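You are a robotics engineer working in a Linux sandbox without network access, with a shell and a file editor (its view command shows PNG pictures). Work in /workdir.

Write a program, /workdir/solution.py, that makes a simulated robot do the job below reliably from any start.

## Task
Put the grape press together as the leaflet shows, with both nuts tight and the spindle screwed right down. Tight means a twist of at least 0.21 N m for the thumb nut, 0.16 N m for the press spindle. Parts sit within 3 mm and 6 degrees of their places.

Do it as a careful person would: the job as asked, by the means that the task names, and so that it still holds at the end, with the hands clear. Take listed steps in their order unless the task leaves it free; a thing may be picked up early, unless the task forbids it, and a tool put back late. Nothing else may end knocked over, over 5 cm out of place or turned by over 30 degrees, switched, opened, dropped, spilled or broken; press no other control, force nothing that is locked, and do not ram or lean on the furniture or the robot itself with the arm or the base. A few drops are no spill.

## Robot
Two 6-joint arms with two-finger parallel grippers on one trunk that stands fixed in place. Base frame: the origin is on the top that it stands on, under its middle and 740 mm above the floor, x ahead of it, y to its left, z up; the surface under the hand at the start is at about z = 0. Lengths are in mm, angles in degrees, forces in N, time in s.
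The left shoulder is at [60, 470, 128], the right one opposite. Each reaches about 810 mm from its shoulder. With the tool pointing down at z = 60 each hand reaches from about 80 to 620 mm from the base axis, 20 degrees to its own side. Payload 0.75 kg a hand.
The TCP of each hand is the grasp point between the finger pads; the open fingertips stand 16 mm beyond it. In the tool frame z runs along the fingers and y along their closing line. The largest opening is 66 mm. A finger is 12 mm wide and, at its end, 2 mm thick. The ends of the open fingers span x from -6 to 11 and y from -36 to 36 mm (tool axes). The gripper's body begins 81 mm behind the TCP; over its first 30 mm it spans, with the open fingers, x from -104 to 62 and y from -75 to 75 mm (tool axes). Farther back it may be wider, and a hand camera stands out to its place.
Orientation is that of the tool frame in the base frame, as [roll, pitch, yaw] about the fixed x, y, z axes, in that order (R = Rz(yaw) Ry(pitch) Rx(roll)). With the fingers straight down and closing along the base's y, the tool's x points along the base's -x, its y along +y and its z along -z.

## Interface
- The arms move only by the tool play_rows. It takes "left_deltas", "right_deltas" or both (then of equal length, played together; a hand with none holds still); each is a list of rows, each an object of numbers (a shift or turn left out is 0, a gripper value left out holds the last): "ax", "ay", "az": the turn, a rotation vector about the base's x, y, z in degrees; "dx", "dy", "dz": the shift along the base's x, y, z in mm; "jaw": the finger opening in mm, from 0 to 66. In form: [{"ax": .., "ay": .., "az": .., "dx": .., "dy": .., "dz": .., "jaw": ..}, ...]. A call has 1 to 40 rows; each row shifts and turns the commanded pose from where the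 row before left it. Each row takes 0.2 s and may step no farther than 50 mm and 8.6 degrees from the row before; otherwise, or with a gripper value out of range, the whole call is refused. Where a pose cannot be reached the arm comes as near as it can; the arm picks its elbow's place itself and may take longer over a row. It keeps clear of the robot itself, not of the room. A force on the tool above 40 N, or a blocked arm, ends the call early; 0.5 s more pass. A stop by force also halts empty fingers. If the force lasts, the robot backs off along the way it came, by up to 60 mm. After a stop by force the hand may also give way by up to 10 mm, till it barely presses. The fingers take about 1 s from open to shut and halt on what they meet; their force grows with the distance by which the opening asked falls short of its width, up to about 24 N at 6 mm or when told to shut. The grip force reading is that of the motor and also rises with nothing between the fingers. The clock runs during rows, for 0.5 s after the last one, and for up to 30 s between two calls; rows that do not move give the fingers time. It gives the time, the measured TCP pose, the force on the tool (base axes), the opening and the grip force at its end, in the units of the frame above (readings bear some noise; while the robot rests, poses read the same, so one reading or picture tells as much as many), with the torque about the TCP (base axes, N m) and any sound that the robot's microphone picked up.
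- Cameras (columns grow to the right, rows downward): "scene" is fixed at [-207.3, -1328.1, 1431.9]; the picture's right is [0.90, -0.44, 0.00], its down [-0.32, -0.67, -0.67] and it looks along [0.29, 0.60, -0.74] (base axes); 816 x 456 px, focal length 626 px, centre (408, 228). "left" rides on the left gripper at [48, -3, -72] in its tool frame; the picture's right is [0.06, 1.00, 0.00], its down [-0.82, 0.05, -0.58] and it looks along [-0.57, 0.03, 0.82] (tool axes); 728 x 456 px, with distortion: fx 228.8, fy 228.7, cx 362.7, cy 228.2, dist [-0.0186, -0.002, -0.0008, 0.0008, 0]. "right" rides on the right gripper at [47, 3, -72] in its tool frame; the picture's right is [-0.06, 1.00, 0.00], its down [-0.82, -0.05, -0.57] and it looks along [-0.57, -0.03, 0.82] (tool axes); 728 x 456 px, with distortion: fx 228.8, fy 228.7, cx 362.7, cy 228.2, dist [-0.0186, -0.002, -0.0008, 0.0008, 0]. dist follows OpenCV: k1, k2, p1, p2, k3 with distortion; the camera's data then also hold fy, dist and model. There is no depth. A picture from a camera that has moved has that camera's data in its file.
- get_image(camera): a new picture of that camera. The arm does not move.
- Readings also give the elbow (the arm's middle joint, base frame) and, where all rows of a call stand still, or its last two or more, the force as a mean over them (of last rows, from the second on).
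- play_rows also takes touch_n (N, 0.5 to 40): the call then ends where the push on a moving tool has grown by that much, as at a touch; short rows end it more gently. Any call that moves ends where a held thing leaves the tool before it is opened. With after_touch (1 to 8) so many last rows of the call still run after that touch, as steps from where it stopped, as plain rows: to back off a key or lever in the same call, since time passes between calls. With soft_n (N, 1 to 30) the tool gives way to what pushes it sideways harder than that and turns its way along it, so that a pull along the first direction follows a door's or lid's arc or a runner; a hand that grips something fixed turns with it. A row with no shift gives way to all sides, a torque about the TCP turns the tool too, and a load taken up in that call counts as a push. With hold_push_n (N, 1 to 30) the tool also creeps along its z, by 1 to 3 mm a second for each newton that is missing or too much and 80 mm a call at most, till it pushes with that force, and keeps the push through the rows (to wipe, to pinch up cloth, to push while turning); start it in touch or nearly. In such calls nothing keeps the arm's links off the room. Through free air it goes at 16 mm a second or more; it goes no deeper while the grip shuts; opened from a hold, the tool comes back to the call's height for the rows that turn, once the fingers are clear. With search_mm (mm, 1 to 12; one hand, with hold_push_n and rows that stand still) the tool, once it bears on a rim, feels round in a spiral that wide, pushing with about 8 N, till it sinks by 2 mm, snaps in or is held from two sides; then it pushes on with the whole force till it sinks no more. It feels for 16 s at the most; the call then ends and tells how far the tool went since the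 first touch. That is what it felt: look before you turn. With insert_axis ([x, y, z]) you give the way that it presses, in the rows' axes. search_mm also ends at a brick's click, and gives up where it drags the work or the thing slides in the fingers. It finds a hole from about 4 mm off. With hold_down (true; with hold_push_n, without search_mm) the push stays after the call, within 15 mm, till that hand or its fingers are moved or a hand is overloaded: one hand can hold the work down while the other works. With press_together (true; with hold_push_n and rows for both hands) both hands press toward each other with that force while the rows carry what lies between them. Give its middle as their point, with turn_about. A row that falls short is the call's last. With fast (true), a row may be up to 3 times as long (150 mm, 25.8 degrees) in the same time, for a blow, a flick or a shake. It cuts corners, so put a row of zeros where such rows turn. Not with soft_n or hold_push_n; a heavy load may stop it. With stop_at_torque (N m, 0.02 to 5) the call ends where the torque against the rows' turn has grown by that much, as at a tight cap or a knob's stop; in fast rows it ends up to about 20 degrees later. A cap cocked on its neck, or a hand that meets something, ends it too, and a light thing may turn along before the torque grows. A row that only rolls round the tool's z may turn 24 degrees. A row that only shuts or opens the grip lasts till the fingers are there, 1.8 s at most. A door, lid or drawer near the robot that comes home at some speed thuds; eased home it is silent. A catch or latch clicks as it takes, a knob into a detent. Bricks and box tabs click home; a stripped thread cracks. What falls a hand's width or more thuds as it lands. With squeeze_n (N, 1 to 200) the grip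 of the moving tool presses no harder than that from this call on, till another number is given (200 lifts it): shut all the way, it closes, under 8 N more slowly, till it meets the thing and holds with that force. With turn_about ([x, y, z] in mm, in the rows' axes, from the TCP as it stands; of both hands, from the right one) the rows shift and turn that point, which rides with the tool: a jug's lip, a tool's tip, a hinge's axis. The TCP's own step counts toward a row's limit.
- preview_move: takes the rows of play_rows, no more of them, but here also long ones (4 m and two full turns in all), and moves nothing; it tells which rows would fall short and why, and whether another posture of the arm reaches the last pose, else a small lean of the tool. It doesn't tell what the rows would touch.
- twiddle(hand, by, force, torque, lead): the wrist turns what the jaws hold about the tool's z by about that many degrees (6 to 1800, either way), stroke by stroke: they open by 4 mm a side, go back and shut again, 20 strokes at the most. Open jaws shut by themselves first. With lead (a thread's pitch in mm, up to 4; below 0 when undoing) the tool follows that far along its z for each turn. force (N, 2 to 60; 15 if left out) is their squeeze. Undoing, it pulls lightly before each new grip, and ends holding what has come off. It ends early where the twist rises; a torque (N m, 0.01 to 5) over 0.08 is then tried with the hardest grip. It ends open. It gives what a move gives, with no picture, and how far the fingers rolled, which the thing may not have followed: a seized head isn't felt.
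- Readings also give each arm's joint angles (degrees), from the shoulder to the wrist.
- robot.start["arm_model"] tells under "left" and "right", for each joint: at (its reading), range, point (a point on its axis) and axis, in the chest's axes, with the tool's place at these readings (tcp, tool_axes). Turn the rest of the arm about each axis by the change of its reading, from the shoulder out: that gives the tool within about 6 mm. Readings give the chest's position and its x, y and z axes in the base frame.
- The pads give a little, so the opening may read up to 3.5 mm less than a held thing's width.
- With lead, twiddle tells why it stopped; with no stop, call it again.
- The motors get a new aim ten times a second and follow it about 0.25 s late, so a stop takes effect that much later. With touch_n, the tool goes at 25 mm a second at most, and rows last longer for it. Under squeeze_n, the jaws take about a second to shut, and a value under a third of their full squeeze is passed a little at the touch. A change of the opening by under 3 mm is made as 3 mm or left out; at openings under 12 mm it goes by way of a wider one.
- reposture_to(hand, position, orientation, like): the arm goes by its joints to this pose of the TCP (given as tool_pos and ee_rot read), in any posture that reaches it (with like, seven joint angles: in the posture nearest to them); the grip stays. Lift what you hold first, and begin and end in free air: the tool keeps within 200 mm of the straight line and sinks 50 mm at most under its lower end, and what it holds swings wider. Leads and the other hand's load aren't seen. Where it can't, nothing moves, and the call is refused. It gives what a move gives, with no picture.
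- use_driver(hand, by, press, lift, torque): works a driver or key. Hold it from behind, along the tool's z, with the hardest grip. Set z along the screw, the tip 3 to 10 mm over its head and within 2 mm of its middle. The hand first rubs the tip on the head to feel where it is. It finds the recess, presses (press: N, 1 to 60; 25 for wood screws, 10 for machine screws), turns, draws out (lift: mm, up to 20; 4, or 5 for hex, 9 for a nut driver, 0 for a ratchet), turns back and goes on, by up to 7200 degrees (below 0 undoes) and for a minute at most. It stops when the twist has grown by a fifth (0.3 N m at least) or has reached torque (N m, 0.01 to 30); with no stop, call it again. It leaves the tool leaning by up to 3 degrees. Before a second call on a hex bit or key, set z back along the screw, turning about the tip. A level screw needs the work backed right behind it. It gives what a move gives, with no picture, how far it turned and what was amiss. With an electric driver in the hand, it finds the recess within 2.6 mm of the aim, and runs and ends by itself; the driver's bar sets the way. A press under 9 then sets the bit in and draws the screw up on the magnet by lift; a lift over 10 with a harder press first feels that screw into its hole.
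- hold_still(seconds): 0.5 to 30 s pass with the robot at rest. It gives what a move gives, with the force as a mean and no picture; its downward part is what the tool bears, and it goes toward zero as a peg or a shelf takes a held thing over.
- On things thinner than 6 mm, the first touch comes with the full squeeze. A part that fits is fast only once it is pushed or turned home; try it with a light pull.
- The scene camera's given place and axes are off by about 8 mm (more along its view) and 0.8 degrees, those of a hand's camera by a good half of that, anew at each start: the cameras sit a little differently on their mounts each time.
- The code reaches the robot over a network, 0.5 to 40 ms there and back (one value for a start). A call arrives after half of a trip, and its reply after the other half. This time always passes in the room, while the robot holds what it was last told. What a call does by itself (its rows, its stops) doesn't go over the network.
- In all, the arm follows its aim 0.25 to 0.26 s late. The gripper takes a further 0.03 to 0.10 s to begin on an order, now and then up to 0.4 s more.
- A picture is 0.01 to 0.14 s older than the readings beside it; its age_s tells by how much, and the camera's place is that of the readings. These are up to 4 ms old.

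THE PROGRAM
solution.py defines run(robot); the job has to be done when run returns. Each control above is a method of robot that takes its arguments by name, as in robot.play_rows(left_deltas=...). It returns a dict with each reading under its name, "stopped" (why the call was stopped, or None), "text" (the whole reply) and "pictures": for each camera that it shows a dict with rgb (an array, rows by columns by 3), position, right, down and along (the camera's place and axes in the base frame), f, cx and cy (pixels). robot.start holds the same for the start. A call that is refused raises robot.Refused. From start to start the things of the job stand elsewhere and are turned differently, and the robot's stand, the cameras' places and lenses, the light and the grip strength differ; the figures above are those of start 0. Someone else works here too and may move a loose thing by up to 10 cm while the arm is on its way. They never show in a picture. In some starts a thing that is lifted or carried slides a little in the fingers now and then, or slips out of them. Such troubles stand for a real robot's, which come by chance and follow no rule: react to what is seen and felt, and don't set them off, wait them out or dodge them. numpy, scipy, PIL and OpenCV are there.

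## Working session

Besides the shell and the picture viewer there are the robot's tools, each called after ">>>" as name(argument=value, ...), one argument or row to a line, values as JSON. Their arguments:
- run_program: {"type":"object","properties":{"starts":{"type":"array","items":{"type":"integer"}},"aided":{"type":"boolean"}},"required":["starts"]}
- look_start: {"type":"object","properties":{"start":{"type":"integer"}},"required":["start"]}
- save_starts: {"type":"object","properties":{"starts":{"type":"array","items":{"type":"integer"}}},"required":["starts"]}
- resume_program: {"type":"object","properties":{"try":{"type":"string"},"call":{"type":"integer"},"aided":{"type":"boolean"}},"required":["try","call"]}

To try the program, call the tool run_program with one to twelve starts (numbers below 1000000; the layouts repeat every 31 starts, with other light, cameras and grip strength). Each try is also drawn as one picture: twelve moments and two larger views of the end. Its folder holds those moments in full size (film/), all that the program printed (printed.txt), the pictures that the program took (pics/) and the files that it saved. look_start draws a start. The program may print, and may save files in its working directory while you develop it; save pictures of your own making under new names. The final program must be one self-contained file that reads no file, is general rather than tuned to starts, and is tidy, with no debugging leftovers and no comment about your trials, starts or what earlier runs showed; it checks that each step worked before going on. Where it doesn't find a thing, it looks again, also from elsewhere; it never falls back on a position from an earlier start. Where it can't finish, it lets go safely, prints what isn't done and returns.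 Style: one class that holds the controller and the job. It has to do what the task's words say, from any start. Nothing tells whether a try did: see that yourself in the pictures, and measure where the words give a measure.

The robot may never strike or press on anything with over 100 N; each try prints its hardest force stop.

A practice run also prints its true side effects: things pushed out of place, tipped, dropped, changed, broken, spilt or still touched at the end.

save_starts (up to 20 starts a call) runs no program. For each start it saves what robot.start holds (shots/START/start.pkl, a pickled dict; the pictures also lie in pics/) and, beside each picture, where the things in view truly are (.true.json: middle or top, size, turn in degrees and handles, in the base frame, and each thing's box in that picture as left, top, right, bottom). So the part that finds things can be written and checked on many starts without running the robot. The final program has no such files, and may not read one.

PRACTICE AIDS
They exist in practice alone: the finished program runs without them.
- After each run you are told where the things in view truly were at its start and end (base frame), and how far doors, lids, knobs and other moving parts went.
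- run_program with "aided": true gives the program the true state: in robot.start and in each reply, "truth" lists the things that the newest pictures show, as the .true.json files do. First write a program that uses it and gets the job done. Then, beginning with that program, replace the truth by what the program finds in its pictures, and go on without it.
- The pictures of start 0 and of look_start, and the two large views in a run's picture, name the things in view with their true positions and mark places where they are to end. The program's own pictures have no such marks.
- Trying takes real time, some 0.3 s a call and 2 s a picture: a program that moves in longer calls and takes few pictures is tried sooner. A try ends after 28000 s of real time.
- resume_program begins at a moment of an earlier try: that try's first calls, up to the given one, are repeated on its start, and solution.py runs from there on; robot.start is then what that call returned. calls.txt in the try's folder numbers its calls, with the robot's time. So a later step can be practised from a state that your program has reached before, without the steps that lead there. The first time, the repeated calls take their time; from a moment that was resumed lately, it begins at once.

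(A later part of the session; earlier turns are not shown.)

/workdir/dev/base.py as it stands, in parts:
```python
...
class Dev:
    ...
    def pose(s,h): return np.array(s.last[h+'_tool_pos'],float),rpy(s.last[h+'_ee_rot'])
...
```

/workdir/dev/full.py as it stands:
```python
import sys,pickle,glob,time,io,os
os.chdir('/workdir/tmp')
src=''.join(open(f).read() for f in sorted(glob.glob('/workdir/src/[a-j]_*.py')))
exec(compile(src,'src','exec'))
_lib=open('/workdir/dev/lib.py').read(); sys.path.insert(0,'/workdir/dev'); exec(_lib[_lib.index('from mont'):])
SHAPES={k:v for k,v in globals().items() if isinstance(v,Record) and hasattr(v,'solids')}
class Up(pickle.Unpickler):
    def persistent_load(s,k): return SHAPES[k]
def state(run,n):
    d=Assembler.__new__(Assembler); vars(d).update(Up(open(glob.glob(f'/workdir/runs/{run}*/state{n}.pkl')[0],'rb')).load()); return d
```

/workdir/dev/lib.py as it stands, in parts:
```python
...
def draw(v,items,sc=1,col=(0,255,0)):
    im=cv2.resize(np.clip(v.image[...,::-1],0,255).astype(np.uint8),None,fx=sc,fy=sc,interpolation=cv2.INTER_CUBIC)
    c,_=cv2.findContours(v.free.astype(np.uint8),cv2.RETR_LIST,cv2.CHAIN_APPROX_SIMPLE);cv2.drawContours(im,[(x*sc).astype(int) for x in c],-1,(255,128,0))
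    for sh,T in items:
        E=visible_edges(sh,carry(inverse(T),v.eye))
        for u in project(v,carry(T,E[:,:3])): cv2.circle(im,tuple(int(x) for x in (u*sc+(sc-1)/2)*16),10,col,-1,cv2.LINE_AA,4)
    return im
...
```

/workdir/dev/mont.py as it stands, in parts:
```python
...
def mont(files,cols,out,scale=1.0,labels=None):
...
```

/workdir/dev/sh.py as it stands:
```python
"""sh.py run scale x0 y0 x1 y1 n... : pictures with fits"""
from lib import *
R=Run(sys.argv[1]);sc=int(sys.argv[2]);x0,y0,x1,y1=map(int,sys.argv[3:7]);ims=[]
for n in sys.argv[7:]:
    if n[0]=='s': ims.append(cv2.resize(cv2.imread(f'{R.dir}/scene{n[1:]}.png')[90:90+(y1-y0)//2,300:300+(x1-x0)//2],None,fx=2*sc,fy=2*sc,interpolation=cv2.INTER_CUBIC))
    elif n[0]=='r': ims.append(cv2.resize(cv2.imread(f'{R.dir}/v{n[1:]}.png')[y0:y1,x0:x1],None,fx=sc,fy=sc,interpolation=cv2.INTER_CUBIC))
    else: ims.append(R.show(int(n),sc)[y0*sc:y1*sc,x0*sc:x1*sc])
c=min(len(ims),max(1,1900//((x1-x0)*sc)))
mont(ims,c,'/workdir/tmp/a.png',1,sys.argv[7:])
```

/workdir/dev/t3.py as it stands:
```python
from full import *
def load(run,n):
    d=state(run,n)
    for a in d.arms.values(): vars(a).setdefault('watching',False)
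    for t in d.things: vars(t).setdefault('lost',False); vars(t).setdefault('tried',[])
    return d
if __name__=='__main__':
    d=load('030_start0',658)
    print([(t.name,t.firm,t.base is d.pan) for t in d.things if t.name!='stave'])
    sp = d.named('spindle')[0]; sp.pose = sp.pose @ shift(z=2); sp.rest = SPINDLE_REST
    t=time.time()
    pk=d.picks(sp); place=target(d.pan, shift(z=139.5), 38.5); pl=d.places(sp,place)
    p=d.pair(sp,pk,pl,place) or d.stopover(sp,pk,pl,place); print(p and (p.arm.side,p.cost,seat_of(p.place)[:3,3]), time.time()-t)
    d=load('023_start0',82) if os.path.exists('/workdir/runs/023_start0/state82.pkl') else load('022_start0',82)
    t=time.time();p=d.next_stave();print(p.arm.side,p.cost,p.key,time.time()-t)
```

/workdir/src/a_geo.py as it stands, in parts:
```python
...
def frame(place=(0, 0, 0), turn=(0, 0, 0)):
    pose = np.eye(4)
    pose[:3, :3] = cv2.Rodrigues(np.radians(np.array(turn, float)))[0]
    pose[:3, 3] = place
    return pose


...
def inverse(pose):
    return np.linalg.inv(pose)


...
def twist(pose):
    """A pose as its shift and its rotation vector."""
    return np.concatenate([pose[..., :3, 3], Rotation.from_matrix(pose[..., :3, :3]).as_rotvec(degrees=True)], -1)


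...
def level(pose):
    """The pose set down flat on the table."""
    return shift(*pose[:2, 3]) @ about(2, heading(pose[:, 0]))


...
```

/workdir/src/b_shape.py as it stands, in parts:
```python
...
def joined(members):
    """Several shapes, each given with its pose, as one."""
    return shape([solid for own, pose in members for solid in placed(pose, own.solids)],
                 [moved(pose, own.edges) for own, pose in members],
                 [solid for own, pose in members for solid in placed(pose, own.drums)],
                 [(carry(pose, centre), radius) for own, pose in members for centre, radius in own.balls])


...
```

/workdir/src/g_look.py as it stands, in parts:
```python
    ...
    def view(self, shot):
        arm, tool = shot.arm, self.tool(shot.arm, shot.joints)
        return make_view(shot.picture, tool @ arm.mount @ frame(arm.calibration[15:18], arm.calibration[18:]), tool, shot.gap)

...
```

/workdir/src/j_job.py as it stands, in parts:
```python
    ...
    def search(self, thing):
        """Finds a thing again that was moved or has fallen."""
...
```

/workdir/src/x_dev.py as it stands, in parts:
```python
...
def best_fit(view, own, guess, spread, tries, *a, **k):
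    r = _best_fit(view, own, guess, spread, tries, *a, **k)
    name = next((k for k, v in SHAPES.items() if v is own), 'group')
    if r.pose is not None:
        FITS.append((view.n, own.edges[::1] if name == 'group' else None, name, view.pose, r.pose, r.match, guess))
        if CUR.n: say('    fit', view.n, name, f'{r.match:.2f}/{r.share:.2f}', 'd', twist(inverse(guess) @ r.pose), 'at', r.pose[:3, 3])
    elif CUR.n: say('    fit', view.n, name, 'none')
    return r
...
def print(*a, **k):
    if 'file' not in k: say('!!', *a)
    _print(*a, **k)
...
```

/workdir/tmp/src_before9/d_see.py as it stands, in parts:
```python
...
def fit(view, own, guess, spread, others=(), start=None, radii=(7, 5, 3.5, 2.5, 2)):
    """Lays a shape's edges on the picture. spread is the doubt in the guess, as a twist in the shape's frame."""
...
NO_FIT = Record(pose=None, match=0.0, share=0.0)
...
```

```bash
cd /workdir/dev; grep -E "^(==|!!)| pick " ../runs/043_start5/log.txt | cut -c1-130 | sed -n 1,14p; ./lg 043_start5 "^17[0-9] pick" 190 | grep -v truth | head -44; grep "truth.*stave" ../runs/043_start5/log.txt | grep -v "\(69\|51\)\.0\]" | sed -n '8,24p' | cut -c1-140
```

```text
== stock call 83 t=219 cpu=98
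83 pick drain board right at [ 500.2 -175.9    0.1] w 17 tilt 30 cost 2.3 to [407.5  84.4  24. ]
== drain board call 112 t=251 cpu=101
112 pick stave right at [ 304.9 -208.6    5.8] w 12 tilt 36 cost 5.2 to [337.3  90.5  25.2]
== stave call 145 t=293 cpu=107
145 pick stave left at [327.9 369.6   5.3] w 28 tilt 10 cost 3.6 to [477.8  77.3  25.3]
== stave call 176 t=331 cpu=112
176 pick stave right at [ 350.4 -178.7    6.7] w 12 tilt 24 cost 3.5 to [345.   55.5  26.2]
!! Setback: the stave does not go in.
== trouble call 437 t=576 cpu=154
== recovered call 453 t=603 cpu=154
453 pick stave right at [ 352.5 -181.     7.6] w 12 tilt 30 cost 3.6 to [344.   55.7  26.4]
!! Setback: the rack was not found.
== trouble call 532 t=798 cpu=247
176 pick stave right at [ 350.4 -178.7    6.7] w 12 tilt 24 cost 3.5 to [345.   55.5  26.2]
188   gap 10.9
190   sight True grip change [ 0.2  0.  -0.3 -0.2  0.2  0.3] on base [ 58.5  33.7 123.5  -0.7   4.4 119.3] tilt 3.6
194   sight True grip change [ 0.  0. -0.  0.  0.  0.] on base [ 62.8  30.7  45.   -1.8   2.8 119.1] tilt 2.5
199   line_up 5 calls; miss [-0.3  0.2  0.1] ang [ 0.3 -0.7  1.1] 
200   sight True grip change [ 0.1 -0.1 -0.5  0.2  0.6 -0.1] on base [ 61.9  34.4  43.3  -0.2   1.  121.3] tilt 0.5
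202   line_up 2 calls; miss [-0.2  0.4  0.4] ang [ 0.8 -0.1  0.1] 
203   height 11.0 of 14.0 off [0.6 1.6] F [-7.8, -9.2, 3.3] gap 10.9
204   height 10.9 of 14.0 off [-0.1  2.8] F [0.9, 2.3, 10.1] gap 10.9
206   sight True grip change [ 0.3 -0.1 -0.3  0.3 -0.5 -0.1] on base [ 58.9  36.5  40.9   0.   -1.1 120. ] tilt 1.0
211   line_up 5 calls; miss [-0.4  0.1 -0.2] ang [ 0.4 -0.2 -0.7] 
212   height 11.9 of 14.0 off [1.  0.6] F [-2.3, -3.4, 5.6] gap 10.9
213   height 11.8 of 14.0 off [1.2 1.4] F [-5.4, -10.5, 6] gap 10.9
217   sight True grip change [ 0.5 -0.1 -0.3  0.1 -0.2 -0.2] on base [ 59.4  31.8  41.5   0.4   1.3 119. ] tilt 0.7
225   line_up 8 calls; miss [-0.4 -0.  -0.3] ang [-0.2 -0.3 -0.4] 
226   height 11.2 of 14.0 off [0.1 0.2] F [-3.6, -6.5, 5.7] gap 10.9
227   height 11.0 of 14.0 off [-0.5  0.9] F [-3.1, -5.9, 7.6] gap 10.9
230   sight True grip change [ 0.3 -0.4 -0.2  0.3 -1.  -0.1] on base [ 60.6  38.5  35.2   1.4  -1.2 119.5] tilt 1.8
235   line_up 5 calls; miss [-0.3 -0.3 -0.6] ang [ 0.4 -0.3  0.1] 
236   height 10.9 of 14.0 off [-1.1 -0.7] F [-3.4, -5.4, 5.4] gap 10.9
237   height 10.5 of 14.0 off [-1.7  0.9] F [4.6, 3.5, 13.1] gap 10.9
240   sight True grip change [ 0.8 -0.4 -1.   0.  -1.6 -0.2] on base [ 63.8  37.1  38.9   1.   -0.3 120.2] tilt 1.0
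252   line_up 12 calls; miss [-0.6 -1.7 -2.8] ang [ 0.3 -1.   0.2] 
254   sight True grip change [ 0.4 -0.3  0.3  0.2 -0.8 -0.4] on base [ 61.5  32.9  44.2   0.1   1.4 120.4] tilt 0.7
256   line_up 2 calls; miss [-0.5 -0.1 -0.4] ang [ 0.6 -0.5  0.6] 
257   height 10.4 of 14.0 off [-0.6  0.5] F [-7.4, -10.1, 2] gap 10.9
258   height 10.4 of 14.0 off [-0.1  1.2] F [1.1, 1.7, 10.4] gap 10.9
261   sight True grip change [ 0.7 -0.2  0.1 -0.   0.5  0.2] on base [ 61.2  32.6  38.4  -1.3   0.8 120.1] tilt 1.3
266   line_up 5 calls; miss [ 0.1 -0.3 -0.3] ang [ 0.2 -0.6  0.9] 
267   height 10.5 of 14.0 off [ 1.7 -0.8] F [-9, -12, 1.8] gap 10.9
268   height 10.0 of 14.0 off [0.8 1.5] F [2.7, 5.4, 13.4] gap 10.9
271   sight True grip change [ 0.9 -0.1  0.2 -2.   0.7  0.9] on base [ 55.5  33.6  44.7   1.3   2.7 119.3] tilt 2.1
279   line_up 8 calls; miss [-0.5  0.1 -0.2] ang [ 0.1 -0.1  0.5] 
281   sight True grip change [ 0.9 -0.2  0.2 -0.1 -0.4  0.1] on base [ 62.7  38.8  39.    0.2  -1.9 121.9] tilt 2.0
284   line_up 3 calls; miss [-0.4  0.3  0.1] ang [ 0.8 -0.6  0.1] 
286   sight True grip change [ 1.  -0.   0.3  0.3 -0.3 -0.1] on base [ 61.1  34.7  46.4  -0.1   0.9 120.4] tilt 0.5
289   line_up 3 calls; miss [ 0.5 -0.3  0. ] ang [ 0.6 -0.2  0.3] 
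290   height 10.6 of 14.0 off [ 0.9 -1.3] F [-9.1, -13.8, -0.3] gap 10.9
291   height 10.5 of 14.0 off [ 0.6 -0.5] F [-1.6, -3.2, 7.1] gap 10.9
294   sight True grip change [ 1.1 -0.1  0.  -0.1  0.5 -0.3] on base [ 61.2  34.9  46.5  -0.7   1.6 120.1] tilt 1.3
306   line_up 12 calls; miss [1.  0.8 1. ] ang [ 0.8  0.4 -0.4] 
307   height 13.3 of 14.0 off [-2.6  1.9] F [1.1, 0.4, 8.4] gap 10.9
308   height 9.9 of 14.0 off [-1.2  2.9] F [-6.5, -10.4, 4.7] gap 10.9
311   sight True grip change [ 1.1 -0.2  0.1  0.3  0.1  0.1] on base [ 63.1  33.9  43.2  -1.    0.1 119.4] tilt 1.1
      truth {'name': 'oak stave', 'centre': [339.0, 57.0, 88.0], 'yaw': 116.0, 'tilt': 5, 'foot_top_z': [42.0, 134.0]}
      truth {'name': 'oak stave', 'centre': [339.0, 59.0, 90.0], 'yaw': 115.0, 'tilt': 4, 'foot_top_z': [44.0, 136.0]}
      truth {'name': 'oak stave', 'centre': [339.0, 55.0, 84.0], 'yaw': 115.0, 'tilt': 6, 'foot_top_z': [38.0, 130.0]}
      truth {'name': 'oak stave', 'centre': [336.0, 56.0, 87.0], 'yaw': 116.0, 'tilt': 5, 'foot_top_z': [41.0, 133.0]}
      truth {'name': 'oak stave', 'centre': [338.0, 58.0, 94.0], 'yaw': 116.0, 'tilt': 5, 'foot_top_z': [48.0, 140.0]}
      truth {'name': 'oak stave', 'centre': [340.0, 57.0, 88.0], 'yaw': 116.0, 'tilt': 6, 'foot_top_z': [42.0, 135.0]}
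      truth {'name': 'oak stave', 'centre': [343.0, 54.0, 95.0], 'yaw': 117.0, 'tilt': 9, 'foot_top_z': [48.0, 142.0]}
      truth {'name': 'oak stave', 'centre': [338.0, 52.0, 88.0], 'yaw': 118.0, 'tilt': 9, 'foot_top_z': [41.0, 135.0]}
      truth {'name': 'oak stave', 'centre': [339.0, 54.0, 96.0], 'yaw': 116.0, 'tilt': 8, 'foot_top_z': [49.0, 142.0]}
      truth {'name': 'oak stave', 'centre': [339.0, 53.0, 96.0], 'yaw': 116.0, 'tilt': 7, 'foot_top_z': [49.0, 142.0]}
      truth {'name': 'oak stave', 'centre': [338.0, 55.0, 92.0], 'yaw': 115.0, 'tilt': 8, 'foot_top_z': [46.0, 139.0]}
      truth {'name': 'oak stave', 'centre': [342.0, 55.0, 95.0], 'yaw': 115.0, 'tilt': 8, 'foot_top_z': [48.0, 141.0]}
      truth {'name': 'oak stave', 'centre': [339.0, 56.0, 91.0], 'yaw': 117.0, 'tilt': 9, 'foot_top_z': [45.0, 138.0]}
      truth {'name': 'oak stave', 'centre': [340.0, 55.0, 94.0], 'yaw': 116.0, 'tilt': 8, 'foot_top_z': [47.0, 140.0]}
      truth {'name': 'oak stave', 'centre': [344.0, 54.0, 98.0], 'yaw': 116.0, 'tilt': 8, 'foot_top_z': [51.0, 144.0]}
      truth {'name': 'oak stave', 'centre': [338.0, 54.0, 90.0], 'yaw': 115.0, 'tilt': 9, 'foot_top_z': [43.0, 137.0]}
      truth {'name': 'oak stave', 'centre': [338.0, 56.0, 99.0], 'yaw': 116.0, 'tilt': 8, 'foot_top_z': [52.0, 145.0]}
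```

```bash
cd /workdir/dev; sed -n '/^176 pick/,/^240 /p' ../runs/043_start5/log.txt | grep -v "\(69\|51\)\.0\]\|line_up\|height\|press pan" | cut -c1-140; python sh.py 043_start5 2 180 60 560 400 190 200 r200 261
```

```text
176 pick stave right at [ 350.4 -178.7    6.7] w 12 tilt 24 cost 3.5 to [345.   55.5  26.2]
    fit 179 group 0.70/0.75 d [ 3.4  0.6  1.6 -0.2 -0.   0.1] at [ 306.1 -155.2    1.6]
    fit 179 STAVE 0.58/0.86 d [ 0.3  0.5  0.2  0.3 -0.   0.8] at [ 352.2 -181.2    7.8]
    fit 184 STAVE 0.82/1.00 d [-0.  -0.1 -0.4  0.  -0.  -0.6] at [ 352.3 -181.2    7.3]
188   gap 10.9
    fit 190 STAVE 0.76/0.30 d [-0.4  0.   0.4  0.   0.2 -0.4] at [346.6  57.3 124.5]
    fit 190 group 0.73/0.55 d [ 1.2 -0.5  0.9  0.1 -0.   0.2] at [408.   85.1   0.9]
190   sight True grip change [ 0.2  0.  -0.3 -0.2  0.2  0.3] on base [ 58.5  33.7 123.5  -0.7   4.4 119.3] tilt 3.6
      truth {'name': 'oak stave', 'centre': [337.0, 58.0, 168.0], 'yaw': 115.0, 'tilt': 3, 'foot_top_z': [122.0, 214.0]}
    fit 194 STAVE 0.59/0.34 d [-1.6 -1.2 -0.8 -0.3  1.7  0.8] at [341.6  56.8  48.7]
    fit 194 STAVE 0.89/0.43 d [-3.6  1.1 -2.3  0.8  2.3 -0.6] at [342.8  59.9  47.7]
    fit 194 group 0.66/0.56 d [ 0.1  0.6  2.2  0.3 -0.3  0.2] at [407.9  84.5   2.2]
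194   sight True grip change [ 0.  0. -0.  0.  0.  0.] on base [ 62.8  30.7  45.   -1.8   2.8 119.1] tilt 2.5
      truth {'name': 'oak stave', 'centre': [336.0, 60.0, 93.0], 'yaw': 115.0, 'tilt': 0, 'foot_top_z': [48.0, 138.0]}
    fit 200 STAVE 0.92/0.42 d [-0.8 -0.3  0.5 -0.2  0.6  0.1] at [343.4  56.5  45.9]
    fit 200 group 0.70/0.55 d [-0.1 -0.3  2.1  0.3 -0.4 -0. ] at [408.   84.7   2.1]
200   sight True grip change [ 0.1 -0.1 -0.5  0.2  0.6 -0.1] on base [ 61.9  34.4  43.3  -0.2   1.  121.3] tilt 0.5
      truth {'name': 'oak stave', 'centre': [337.0, 58.0, 91.0], 'yaw': 117.0, 'tilt': 3, 'foot_top_z': [46.0, 137.0]}
    fit 206 STAVE 0.89/0.38 d [ 0.5 -0.4  0.4 -0.3 -0.5  0.2] at [345.8  54.3  42.6]
    fit 206 group 0.67/0.57 d [-0.2 -0.   1.9  0.3  0.4 -0.2] at [408.2  84.7   1.9]
206   sight True grip change [ 0.3 -0.1 -0.3  0.3 -0.5 -0.1] on base [ 58.9  36.5  40.9   0.   -1.1 120. ] tilt 1.0
      truth {'name': 'oak stave', 'centre': [339.0, 57.0, 88.0], 'yaw': 116.0, 'tilt': 5, 'foot_top_z': [42.0, 134.0]}
    fit 216 STAVE 0.91/0.38 d [-0.  -0.1  0.5 -0.  -0.2  0.2] at [346.1  58.9  43.8]
    fit 216 group 0.66/0.57 d [ 0.3 -0.1  1.8  0.2 -0.4  0.2] at [407.9  84.8   1.8]
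    fit 217 group 0.36/0.93 d [ 1.8  3.   0.9  0.3 -0.4  1. ] at [405.9  82.    0.9]
217   sight True grip change [ 0.5 -0.1 -0.3  0.1 -0.2 -0.2] on base [ 59.4  31.8  41.5   0.4   1.3 119. ] tilt 0.7
      truth {'name': 'oak stave', 'centre': [339.0, 59.0, 90.0], 'yaw': 115.0, 'tilt': 4, 'foot_top_z': [44.0, 136.0]}
    fit 229 STAVE 0.81/0.41 d [ 1.2 -0.7  0.3 -0.2 -1.   0.2] at [344.5  52.5  37.7]
    fit 229 group 0.65/0.57 d [-0.3 -0.2  2.   0.3 -0.3  0. ] at [408.2  85.    2. ]
    fit 230 group 0.34/0.94 d [ 2.   3.6  0.5  0.5 -0.4  1.3] at [406.   81.6   0.5]
230   sight True grip change [ 0.3 -0.4 -0.2  0.3 -1.  -0.1] on base [ 60.6  38.5  35.2   1.4  -1.2 119.5] tilt 1.8
      truth {'name': 'oak stave', 'centre': [339.0, 55.0, 84.0], 'yaw': 115.0, 'tilt': 6, 'foot_top_z': [38.0, 130.0]}
    fit 239 STAVE 0.78/0.41 d [ 1.8 -0.2  1.2  0.1 -1.6  0.2] at [341.6  53.9  41.5]
    fit 239 group 0.69/0.55 d [-0.1  0.3  2.1  0.3 -0.3  0. ] at [408.3  84.7   2.1]
    fit 240 group 0.35/0.94 d [ 1.9  3.   0.6  0.4 -0.3  1.2] at [406.2  81.9   0.6]
240   sight True grip change [ 0.8 -0.4 -1.   0.  -1.6 -0.2] on base [ 63.8  37.1  38.9   1.   -0.3 120.2] tilt 1.0
```

View /workdir/tmp/a.png

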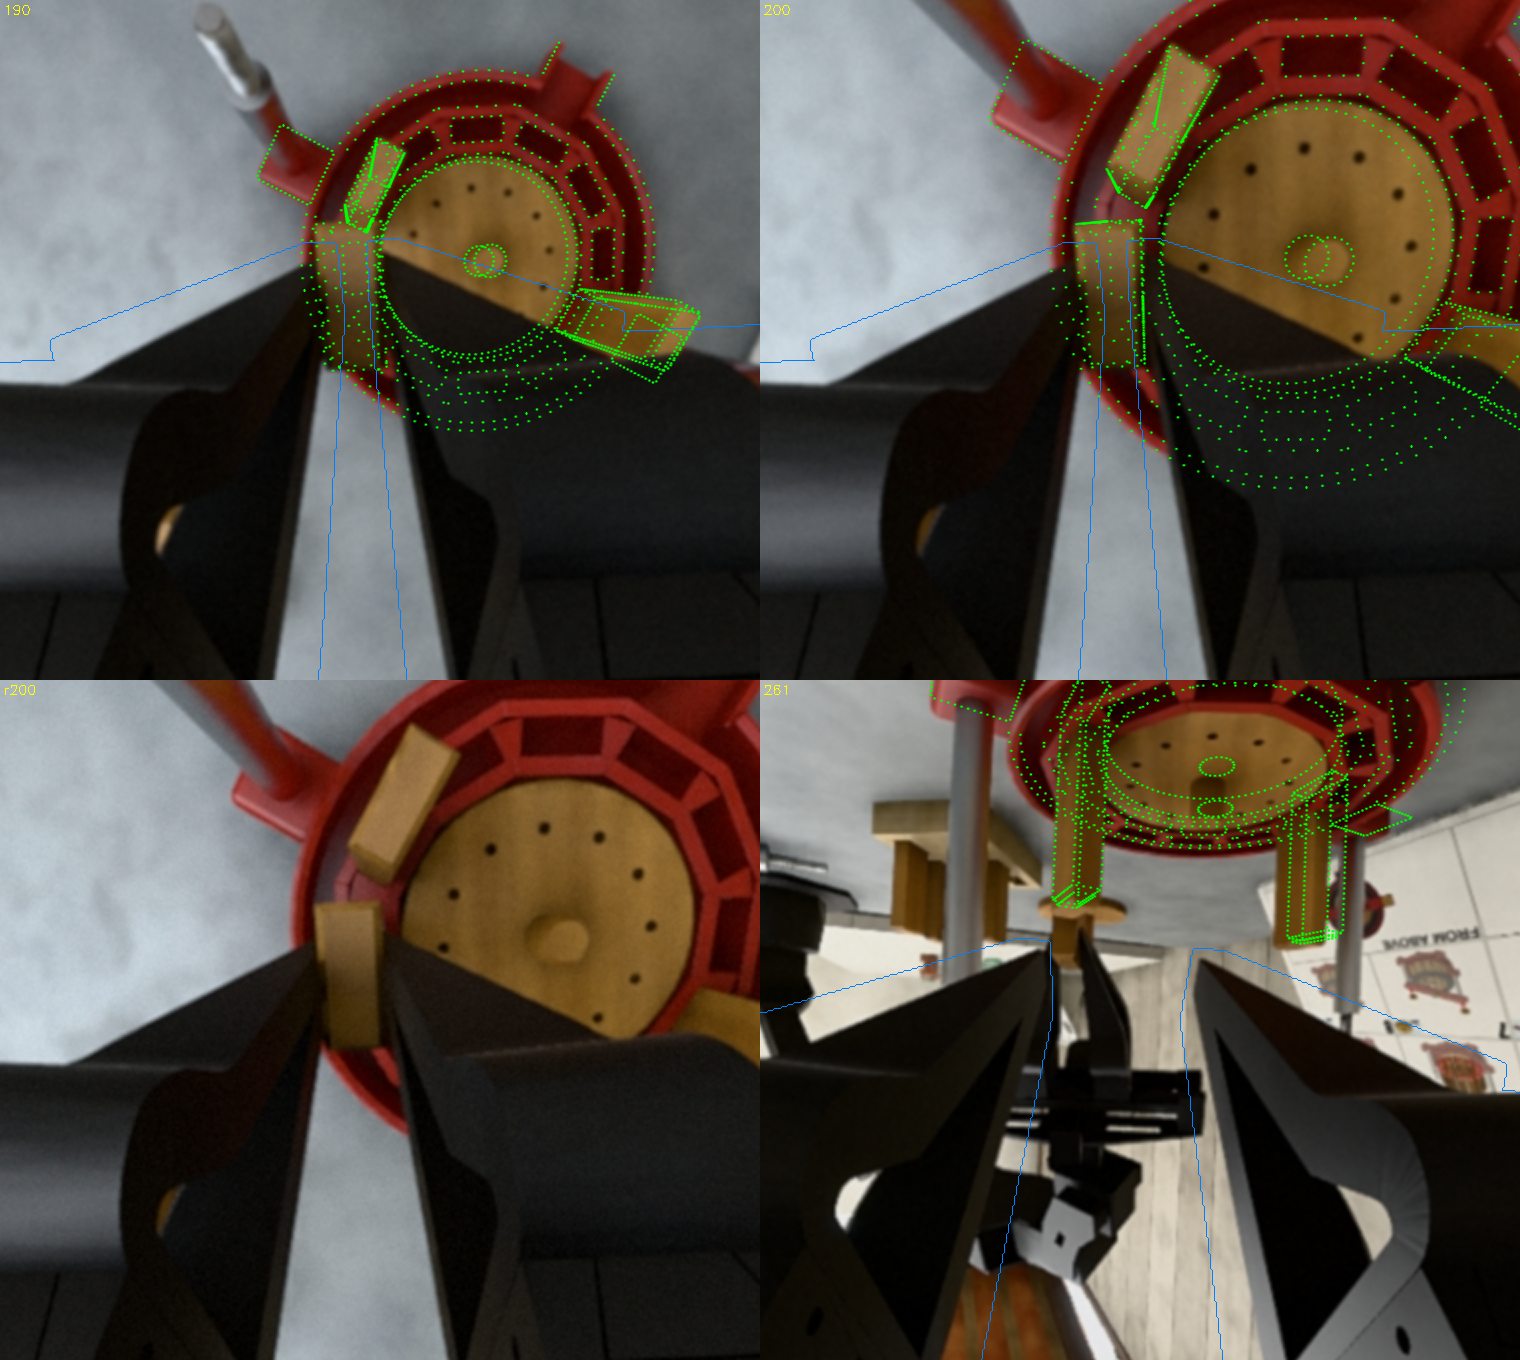

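```bash
cd /workdir/dev; cat > t27.py <<'EOF'
import glob,re,collections
S=collections.defaultdict(list)
for d in sorted(glob.glob('/workdir/runs/04[1-9]_*')):
    cur=None
    for l in open(d+'/log.txt'):
        w=l.split()
        if len(w)>2 and w[1]=='pick':
            m=re.search(r'pick (.*?) (left|right) at.* w ([\d.]+) tilt (\d+)',l); cur=[] if m[1]=='stave' else None
            if cur is not None: S[m[3],6*round(int(m[4])/6)].append(cur); last=''
        if cur is not None and len(w)>2:
            if w[1]=='height' and last=='line_up': cur.append(w[2])
            if w[1] in('height','line_up'): last=w[1]
for k in sorted(S): print(k,len(S[k]),' '.join(str(len(c)) for c in S[k]))
EOF
python t27.py; cat > t28.py <<'EOF'
from t3 import *
np.set_printoptions(precision=1,suppress=True,linewidth=200)
R=Run('043_start5'); d=load('043_start5',176); own=joined([(m.shape,inverse(d.pan.pose)@m.pose) for m in d.things if m is d.pan or m.base is d.pan])
ims=[]
for n in (217,261):
    v=R.view(n)
    for spread,tries in (((12,12,6,1.5,1.5,6),12),((12,12,12,3,3,6),12),((20,20,20,4,4,6),40)):
        t=time.time(); r=best_fit(v,own,level(d.pan.pose),spread,tries); print(n,spread,round(r.match,2),twist(inverse(d.pan.pose)@r.pose),round(time.time()-t,1))
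    rng=np.random.default_rng(0); best=NO_FIT
    for k in range(60):
        o=rng.normal(size=6)*(8,8,8,2,2,3); r=fit(v,own,d.pan.pose,(20,20,20,4,4,6),start=d.pan.pose@frame(o[:3],o[3:])); best=max(best,r,key=merit)
    print(best.match,twist(inverse(d.pan.pose)@best.pose)); ims.append(draw(v,[(own,best.pose)],3)[0:750,750:1650])
mont(ims,2,'/workdir/tmp/a.png',1,['a','b'])
EOF
python t28.py
```

```text
('12', 0) 51 1 1 1 1 2 1 3 1 2 1 1 1 1 1 1 3 1 1 2 2 1 1 1 1 2 2 1 1 5 3 1 1 1 1 1 1 1 1 3 1 1 3 1 2 1 3 1 1 1 1 8
('12', 12) 55 2 2 3 1 1 2 1 2 1 1 1 1 4 1 1 3 2 1 1 1 1 1 2 1 3 2 1 2 2 2 1 1 1 1 1 2 3 1 1 1 1 2 1 1 1 1 1 1 1 1 1 1 1 1 1
('12', 18) 17 1 1 1 1 1 1 1 1 1 1 1 1 1 1 0 2 1
('12', 24) 1 15
('12', 30) 11 1 1 1 1 1 1 2 0 1 1 2
('12', 36) 5 4 1 1 1 1
('12', 42) 3 1 0 2
('28', 12) 16 1 1 1 1 1 1 1 1 1 1 1 1 1 1 1 1
('28', 18) 1 1
('28', 24) 1 1
('28', 30) 1 1
217 (12, 12, 6, 1.5, 1.5, 6) 0.36 [ 3.   2.  -1.  -0.4 -0.1  0.5] 0.8
217 (12, 12, 12, 3, 3, 6) 0.37 [ 3.5  1.3 -0.9 -0.9 -0.4  0.6] 0.8
217 (20, 20, 20, 4, 4, 6) 0.67 [ 1.6 11.1  3.  -0.1 -0.2 -1.1] 2.8
0.5333686981337488 [ 1.3 10.9  2.2 -0.6 -0.2 -0.8]
261 (12, 12, 6, 1.5, 1.5, 6) 0.37 [-5.3 -2.1  3.6  0.1 -0.2 -0.6] 0.8
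261 (12, 12, 12, 3, 3, 6) 0.36 [ 3.6  1.  -0.6 -0.6 -0.4  0.6] 0.9
261 (20, 20, 20, 4, 4, 6) 0.68 [ 1.6 11.   3.   0.  -0.3 -1. ] 2.8
0.5466591121700937 [ 1.4 10.7  2.3 -0.5 -0.3 -0.8]
```

View /workdir/tmp/a.png

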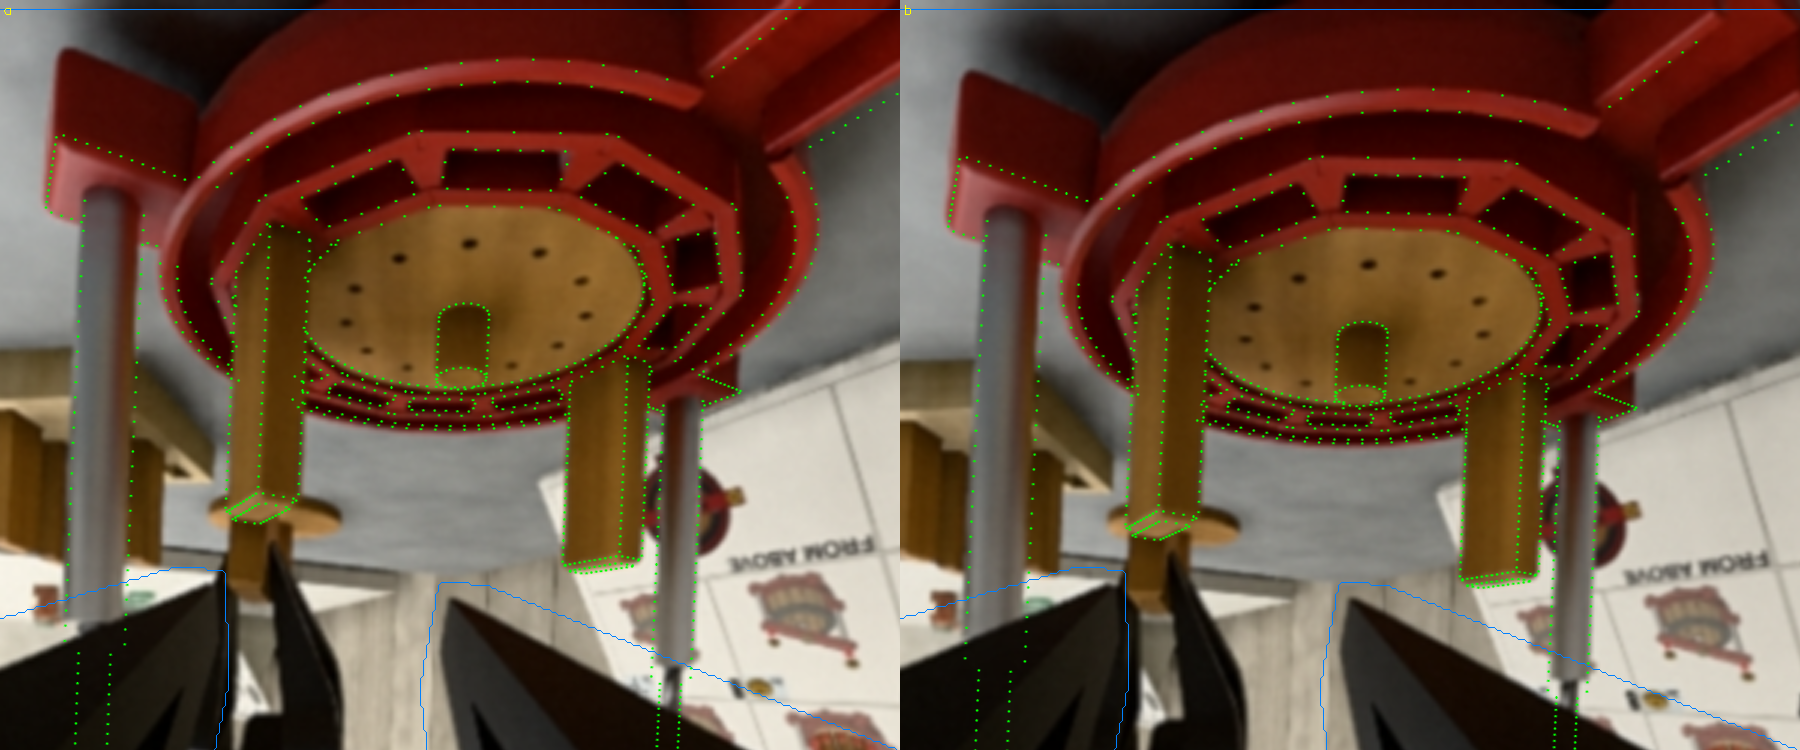

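```bash
cd /workdir/dev; sed -n '/^== trouble call 437/,/^== trouble call 532/p' ../runs/043_start5/log.txt | grep -v "\(69\|51\)\.0\]\|press pan" | cut -c1-140 | awk '/^    fit/{split($4,a,"/"); if (a[1]<0.42 && $2>462) next} {print}' | head -60; awk '$1>=445 && $1<=453' ../runs/043_start5/trace.txt | cut -c1-200; python sh.py 043_start5 2 200 30 540 330 447 r447 456 459 r459
```

```text
== trouble call 437 t=576 cpu=154
    fit 444 STAVE 0.89/0.40 d [-0.  -1.6  0.2 -1.1  0.7 -0.1] at [ 351.6 -181.5   47.8]
    fit 444 group 0.82/0.33 d [-0.4 -0.3  1.9 -0.2  0.   0.1] at [ 305.6 -155.     1.9]
444   sight True grip change [ 1.   0.   0.1 -1.1 -0.7 -0.3] on base [46.1 26.  46.1 -1.2  1.5 -0.1] tilt 2.1
      truth {'name': 'oak stave', 'centre': [345.0, -169.0, 95.0], 'yaw': -58.0, 'tilt': 12, 'foot_top_z': [48.0, 142.0]}
    fit 446 STAVE 0.85/0.40 d [ 0.2 -2.2  0.1 -1.5  0.5 -0.1] at [ 351.8 -181.5   36.2]
    fit 446 group 0.83/0.33 d [ 0.1  0.2  1.7 -0.2 -0.1 -0. ] at [ 305.9 -155.     1.7]
446   sight True grip change [ 0.9  0.   0.3 -1.5 -0.6 -0.4] on base [46.1 26.1 34.6 -0.6 -0.1 -0.1] tilt 0.8
      truth {'name': 'oak stave', 'centre': [344.0, -168.0, 83.0], 'yaw': -58.0, 'tilt': 10, 'foot_top_z': [36.0, 130.0]}
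447   line_up 1 calls; miss [ 0.3 -0.3  0. ] ang [0.2 0.1 0.1] lead [-0.1 -0.3 -0.2 -0.   0.   0.1  0.1  0.1  0.2  0.   0.   0. ]
448   height 15.2 of 19.5 off [-0.3 -2.2] F [-2.5, -1.4, 9.1] gap 10.9
449   height 13.5 of 19.5 off [ 2.8 -5.8] F [-4.5, -7.6, 12.3] gap 10.9
450   height -8.6 of 19.5 off [  5.9 -11.2] F [2.9, 0.4, 9.1] gap 10.9
== recovered call 453 t=603 cpu=154
453 pick stave right at [ 352.5 -181.     7.6] w 12 tilt 30 cost 3.6 to [344.   55.7  26.4]
    fit 455 group 0.33/0.79 d [ 0.3  2.  -0.2 -0.3  0.3  2.1] at [ 307.8 -154.3   -0.2]
    fit 458 group 0.65/1.00 d [ 1.1  1.1 -0.1  0.3  0.2 -2.7] at [ 293.5 -132.3   -0.1]
    fit 458 group 0.58/1.00 d [-1.2 -1.2 -0.2 -0.4 -0.3 -2.9] at [ 293.6 -132.3   -0.2]
    fit 458 group 0.20/1.00 d [ 1.5  1.6 -0.1  0.   0.3 -1. ] at [ 276.1 -144.5   -0.1]
    fit 460 group 0.60/1.00 d [-0.4 -1.   0.  -0.1  0.2  2.2] at [ 294.  -132.2    0. ]
    fit 460 group 0.52/1.00 d [ 0.5  1.  -0.3  0.3 -0.2  2.4] at [ 293.9 -132.1   -0.3]
    fit 460 group 0.38/1.00 d [-3.5 -2.7  0.4 -0.2 -0.2  2.3] at [269.9 -94.3   0.4]
    fit 462 group 0.60/0.98 d [ 1.4  1.2  0.6  0.1 -0.2 -2.8] at [ 293.8 -132.5    0.6]
    fit 462 group 0.51/0.98 d [-1.4 -1.3  0.8 -0.2  0.1 -3. ] at [ 293.9 -132.4    0.8]
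    fit 462 group 0.25/1.00 d [-1.1 -5.  -0.3  0.3  0.2 -1.9] at [ 305.3 -125.    -0.3]
    fit 464 group 0.54/1.00 d [ 0.2 -0.3  1.2 -0.   0.2 -0.2] at [ 293.4 -132.6    1.1]
    fit 464 group 0.55/1.00 d [-0.2 -1.8  0.9 -0.1  0.3  2.3] at [ 293.3 -132.7    0.9]
    fit 464 group 0.47/1.00 d [ 0.1  1.7  1.2 -0.7 -0.5  1.5] at [ 293.4 -132.8    1.2]
    fit 466 group 0.54/1.00 d [ 0.  -1.5  0.9 -0.2 -0.1  2.3] at [ 293.7 -132.8    0.9]
    fit 466 group 0.43/1.00 d [ 0.   1.5  1.3 -0.1 -0.   2.1] at [ 293.7 -132.7    1.3]
    fit 478 group 0.65/1.00 d [ 0.2  3.3  0.4  0.1 -0.3 -2.8] at [ 294.8 -133.3    0.4]
    fit 478 group 0.57/1.00 d [-0.4 -3.5  0.1 -0.1  0.3 -2.9] at [ 295.1 -133.4    0.1]
    fit 480 group 0.60/1.00 d [ 1.5  0.9  0.9  0.2 -0.1  2.3] at [ 293.5 -132.8    0.9]
    fit 486 group 0.55/1.00 d [-1.3 -0.5  0.7 -0.1  0.7  0.2] at [ 293.7 -132.4    1.1]
    fit 486 group 0.56/1.00 d [-0.3 -1.4  0.9 -0.1  0.4  2.4] at [ 293.6 -132.4    0.9]
    fit 486 group 0.45/1.00 d [ 0.2  1.1  1.4 -0.7 -0.3  1.7] at [ 294.  -132.4    1.4]
    fit 500 group 0.73/0.47 d [-1.6  5.1 -0.4 -0.  -0.1  6.4] at [ 290.  -128.4   -0.4]
    fit 502 group 0.71/0.96 d [ 0.5 -3.  -0.5 -0.4 -0.  -3. ] at [ 292.8 -128.1   -0.5]
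    fit 502 group 0.64/0.87 d [-0.2  3.  -0.2  0.5  0.  -3.1] at [ 292.7 -127.9   -0.2]
    fit 509 group 0.56/1.00 d [ 4.6 -1.8  1.2  0.4  0.2  0.1] at [ 293.7 -133.     0.7]
    fit 509 group 0.56/1.00 d [ 0.2 -1.5  0.9  0.   0.1  2.1] at [ 293.8 -132.9    0.9]
    fit 509 group 0.48/1.00 d [-0.2  1.2  1.3 -0.7 -0.1  1.6] at [ 294.  -132.8    1.3]
    fit 511 group 0.55/1.00 d [ 0.  -1.5  1.1  0.  -0.2  2.1] at [ 293.7 -132.8    1.1]
    fit 511 group 0.45/1.00 d [ 0.   1.7  1.4 -0.3  0.1  1.6] at [ 293.6 -132.8    1.4]
    fit 516 group 0.66/1.00 d [-0.5 -3.5  1.3 -0.3 -0.2  2. ] at [ 291.8 -130.3    1.3]
    fit 516 group 0.55/1.00 d [0.5 3.5 1.2 0.3 0.1 1.9] at [ 291.7 -130.4    1.2]
    fit 523 group 0.58/1.00 d [3.  0.5 0.1 0.5 0.4 0.1] at [ 293.8 -132.6    1.4]
    fit 523 group 0.59/1.00 d [-0.1 -1.3  1.   0.2  0.2  2.2] at [ 293.8 -132.6    1. ]
    fit 523 group 0.46/1.00 d [-0.   1.6  1.3 -0.3 -0.2  1.7] at [ 293.7 -132.8    1.3]
!! Setback: the rack was not found.
532 RECOVER
== trouble call 532 t=798 cpu=247
445 play_ r 2 d [ -3.4  -1.9 -16.2  -1.   -1.5  -0.2] p [ 346.2 -172.3  123.5] q [ 56.3  17.8  89.4 -21.7  82.3 -57.2] F [1.1, 0.7, 3.2] T [-0.19, 0.17, -0.13] g 10.9 32.9 
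447 play_ r 1 d [ 3.9 -2.8 11.2  2.6 -1.5 -0.1] p [ 347.2 -172.1  118.6] q [ 56.2  17.7  90.4 -21.8  80.6 -56.9] F [6.1, 10.0, -0.3] T [-0.15, 0.13, -0.09] g 10.9 33.1 
448 play_ r 4 d [ -0.3  -0.4 -29.5  -3.4   2.3   0. ] p [ 346.6 -173.7  110.1] q [ 56.2  18.4  91.1 -21.9  80.1 -56.8] F [-2.5, -1.4, 9.1] T [-0.07, 0.24, -0.1] g 10.9 33.0 
449 play_ r 4 d [-0.2 -0.2 -5.  -0.6  0.4  0. ] p [ 349.8 -176.4  108.3] q [ 55.8  18.8  91.  -22.3  80.2 -57. ] F [-4.5, -7.6, 12.3] T [0.22, 0.11, 0.05] g 10.9 33.1 
450 play_ r 6 d [ -0.   -5.5 -17.9   1.   -0.2  -0.4] p [ 353.2 -182.4   86.2] q [ 54.8  19.9  93.8 -22.4  76.4 -55.6] F [2.9, 0.4, 9.1] T [-0.11, 0.14, -0.07] g 10.9 33.2 
451 play_ r 1 d [ 6.2  0.  12.9  1.1 -1.2 -0.5] p [ 353.3 -182.3   86.1] q [ 54.8  19.9  93.8 -22.4  76.3 -55.6] F [0.0, -2.4, 0.2] T [0.06, 0.07, 0.04] g 10.9 32.9 
452 play_ r 1 d [0 0 0 0 0 0] p [ 353.3 -182.2   86.2] q [ 54.8  19.9  93.7 -22.4  76.3 -55.6] F [-1.1, -2.4, -1.1] T [0.07, -0.07, 0.07] g 19.7 0.0 
453 play_ r 7 d [-7.5 12.8 39.2  1.3 -0.8  0.2] p [ 346.7 -170.7  116.4] q [ 56.3  18.6  89.5 -21.5  81.5 -56. ] F [0.9, -0.1, -4.6] T [0.14, -0.18, 0.08] g 19.7 0.2 Traceback (most recent call last):
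  File "/workdir/dev/sh.py", line 7, in <module>
    else: ims.append(R.show(int(n),sc)[y0*sc:y1*sc,x0*sc:x1*sc])
                     ~~~~~~^^^^^^^^^^^
  File "/workdir/dev/lib.py", line 40, in show
    v=s.view(n); items=[(globals()[f[2]] if f[1] is None else shape([],[f[1]]),f[4]) for f in s.fits if f[0]==n and (only is None or f[2]==only)]
  File "/workdir/dev/lib.py", line 38, in view
    m=s.meta[n]; p=dict(m['pic'],rgb=cv2.imread(f'{s.dir}/v{n}.png')[...,::-1]); v=make_view(p,m['camera'],m['tool'],m['gap']); v.tool=m['tool']; v.grip=m['grip']; v.n=n; return v
      ~~~~~~^^^
KeyError: 447
```

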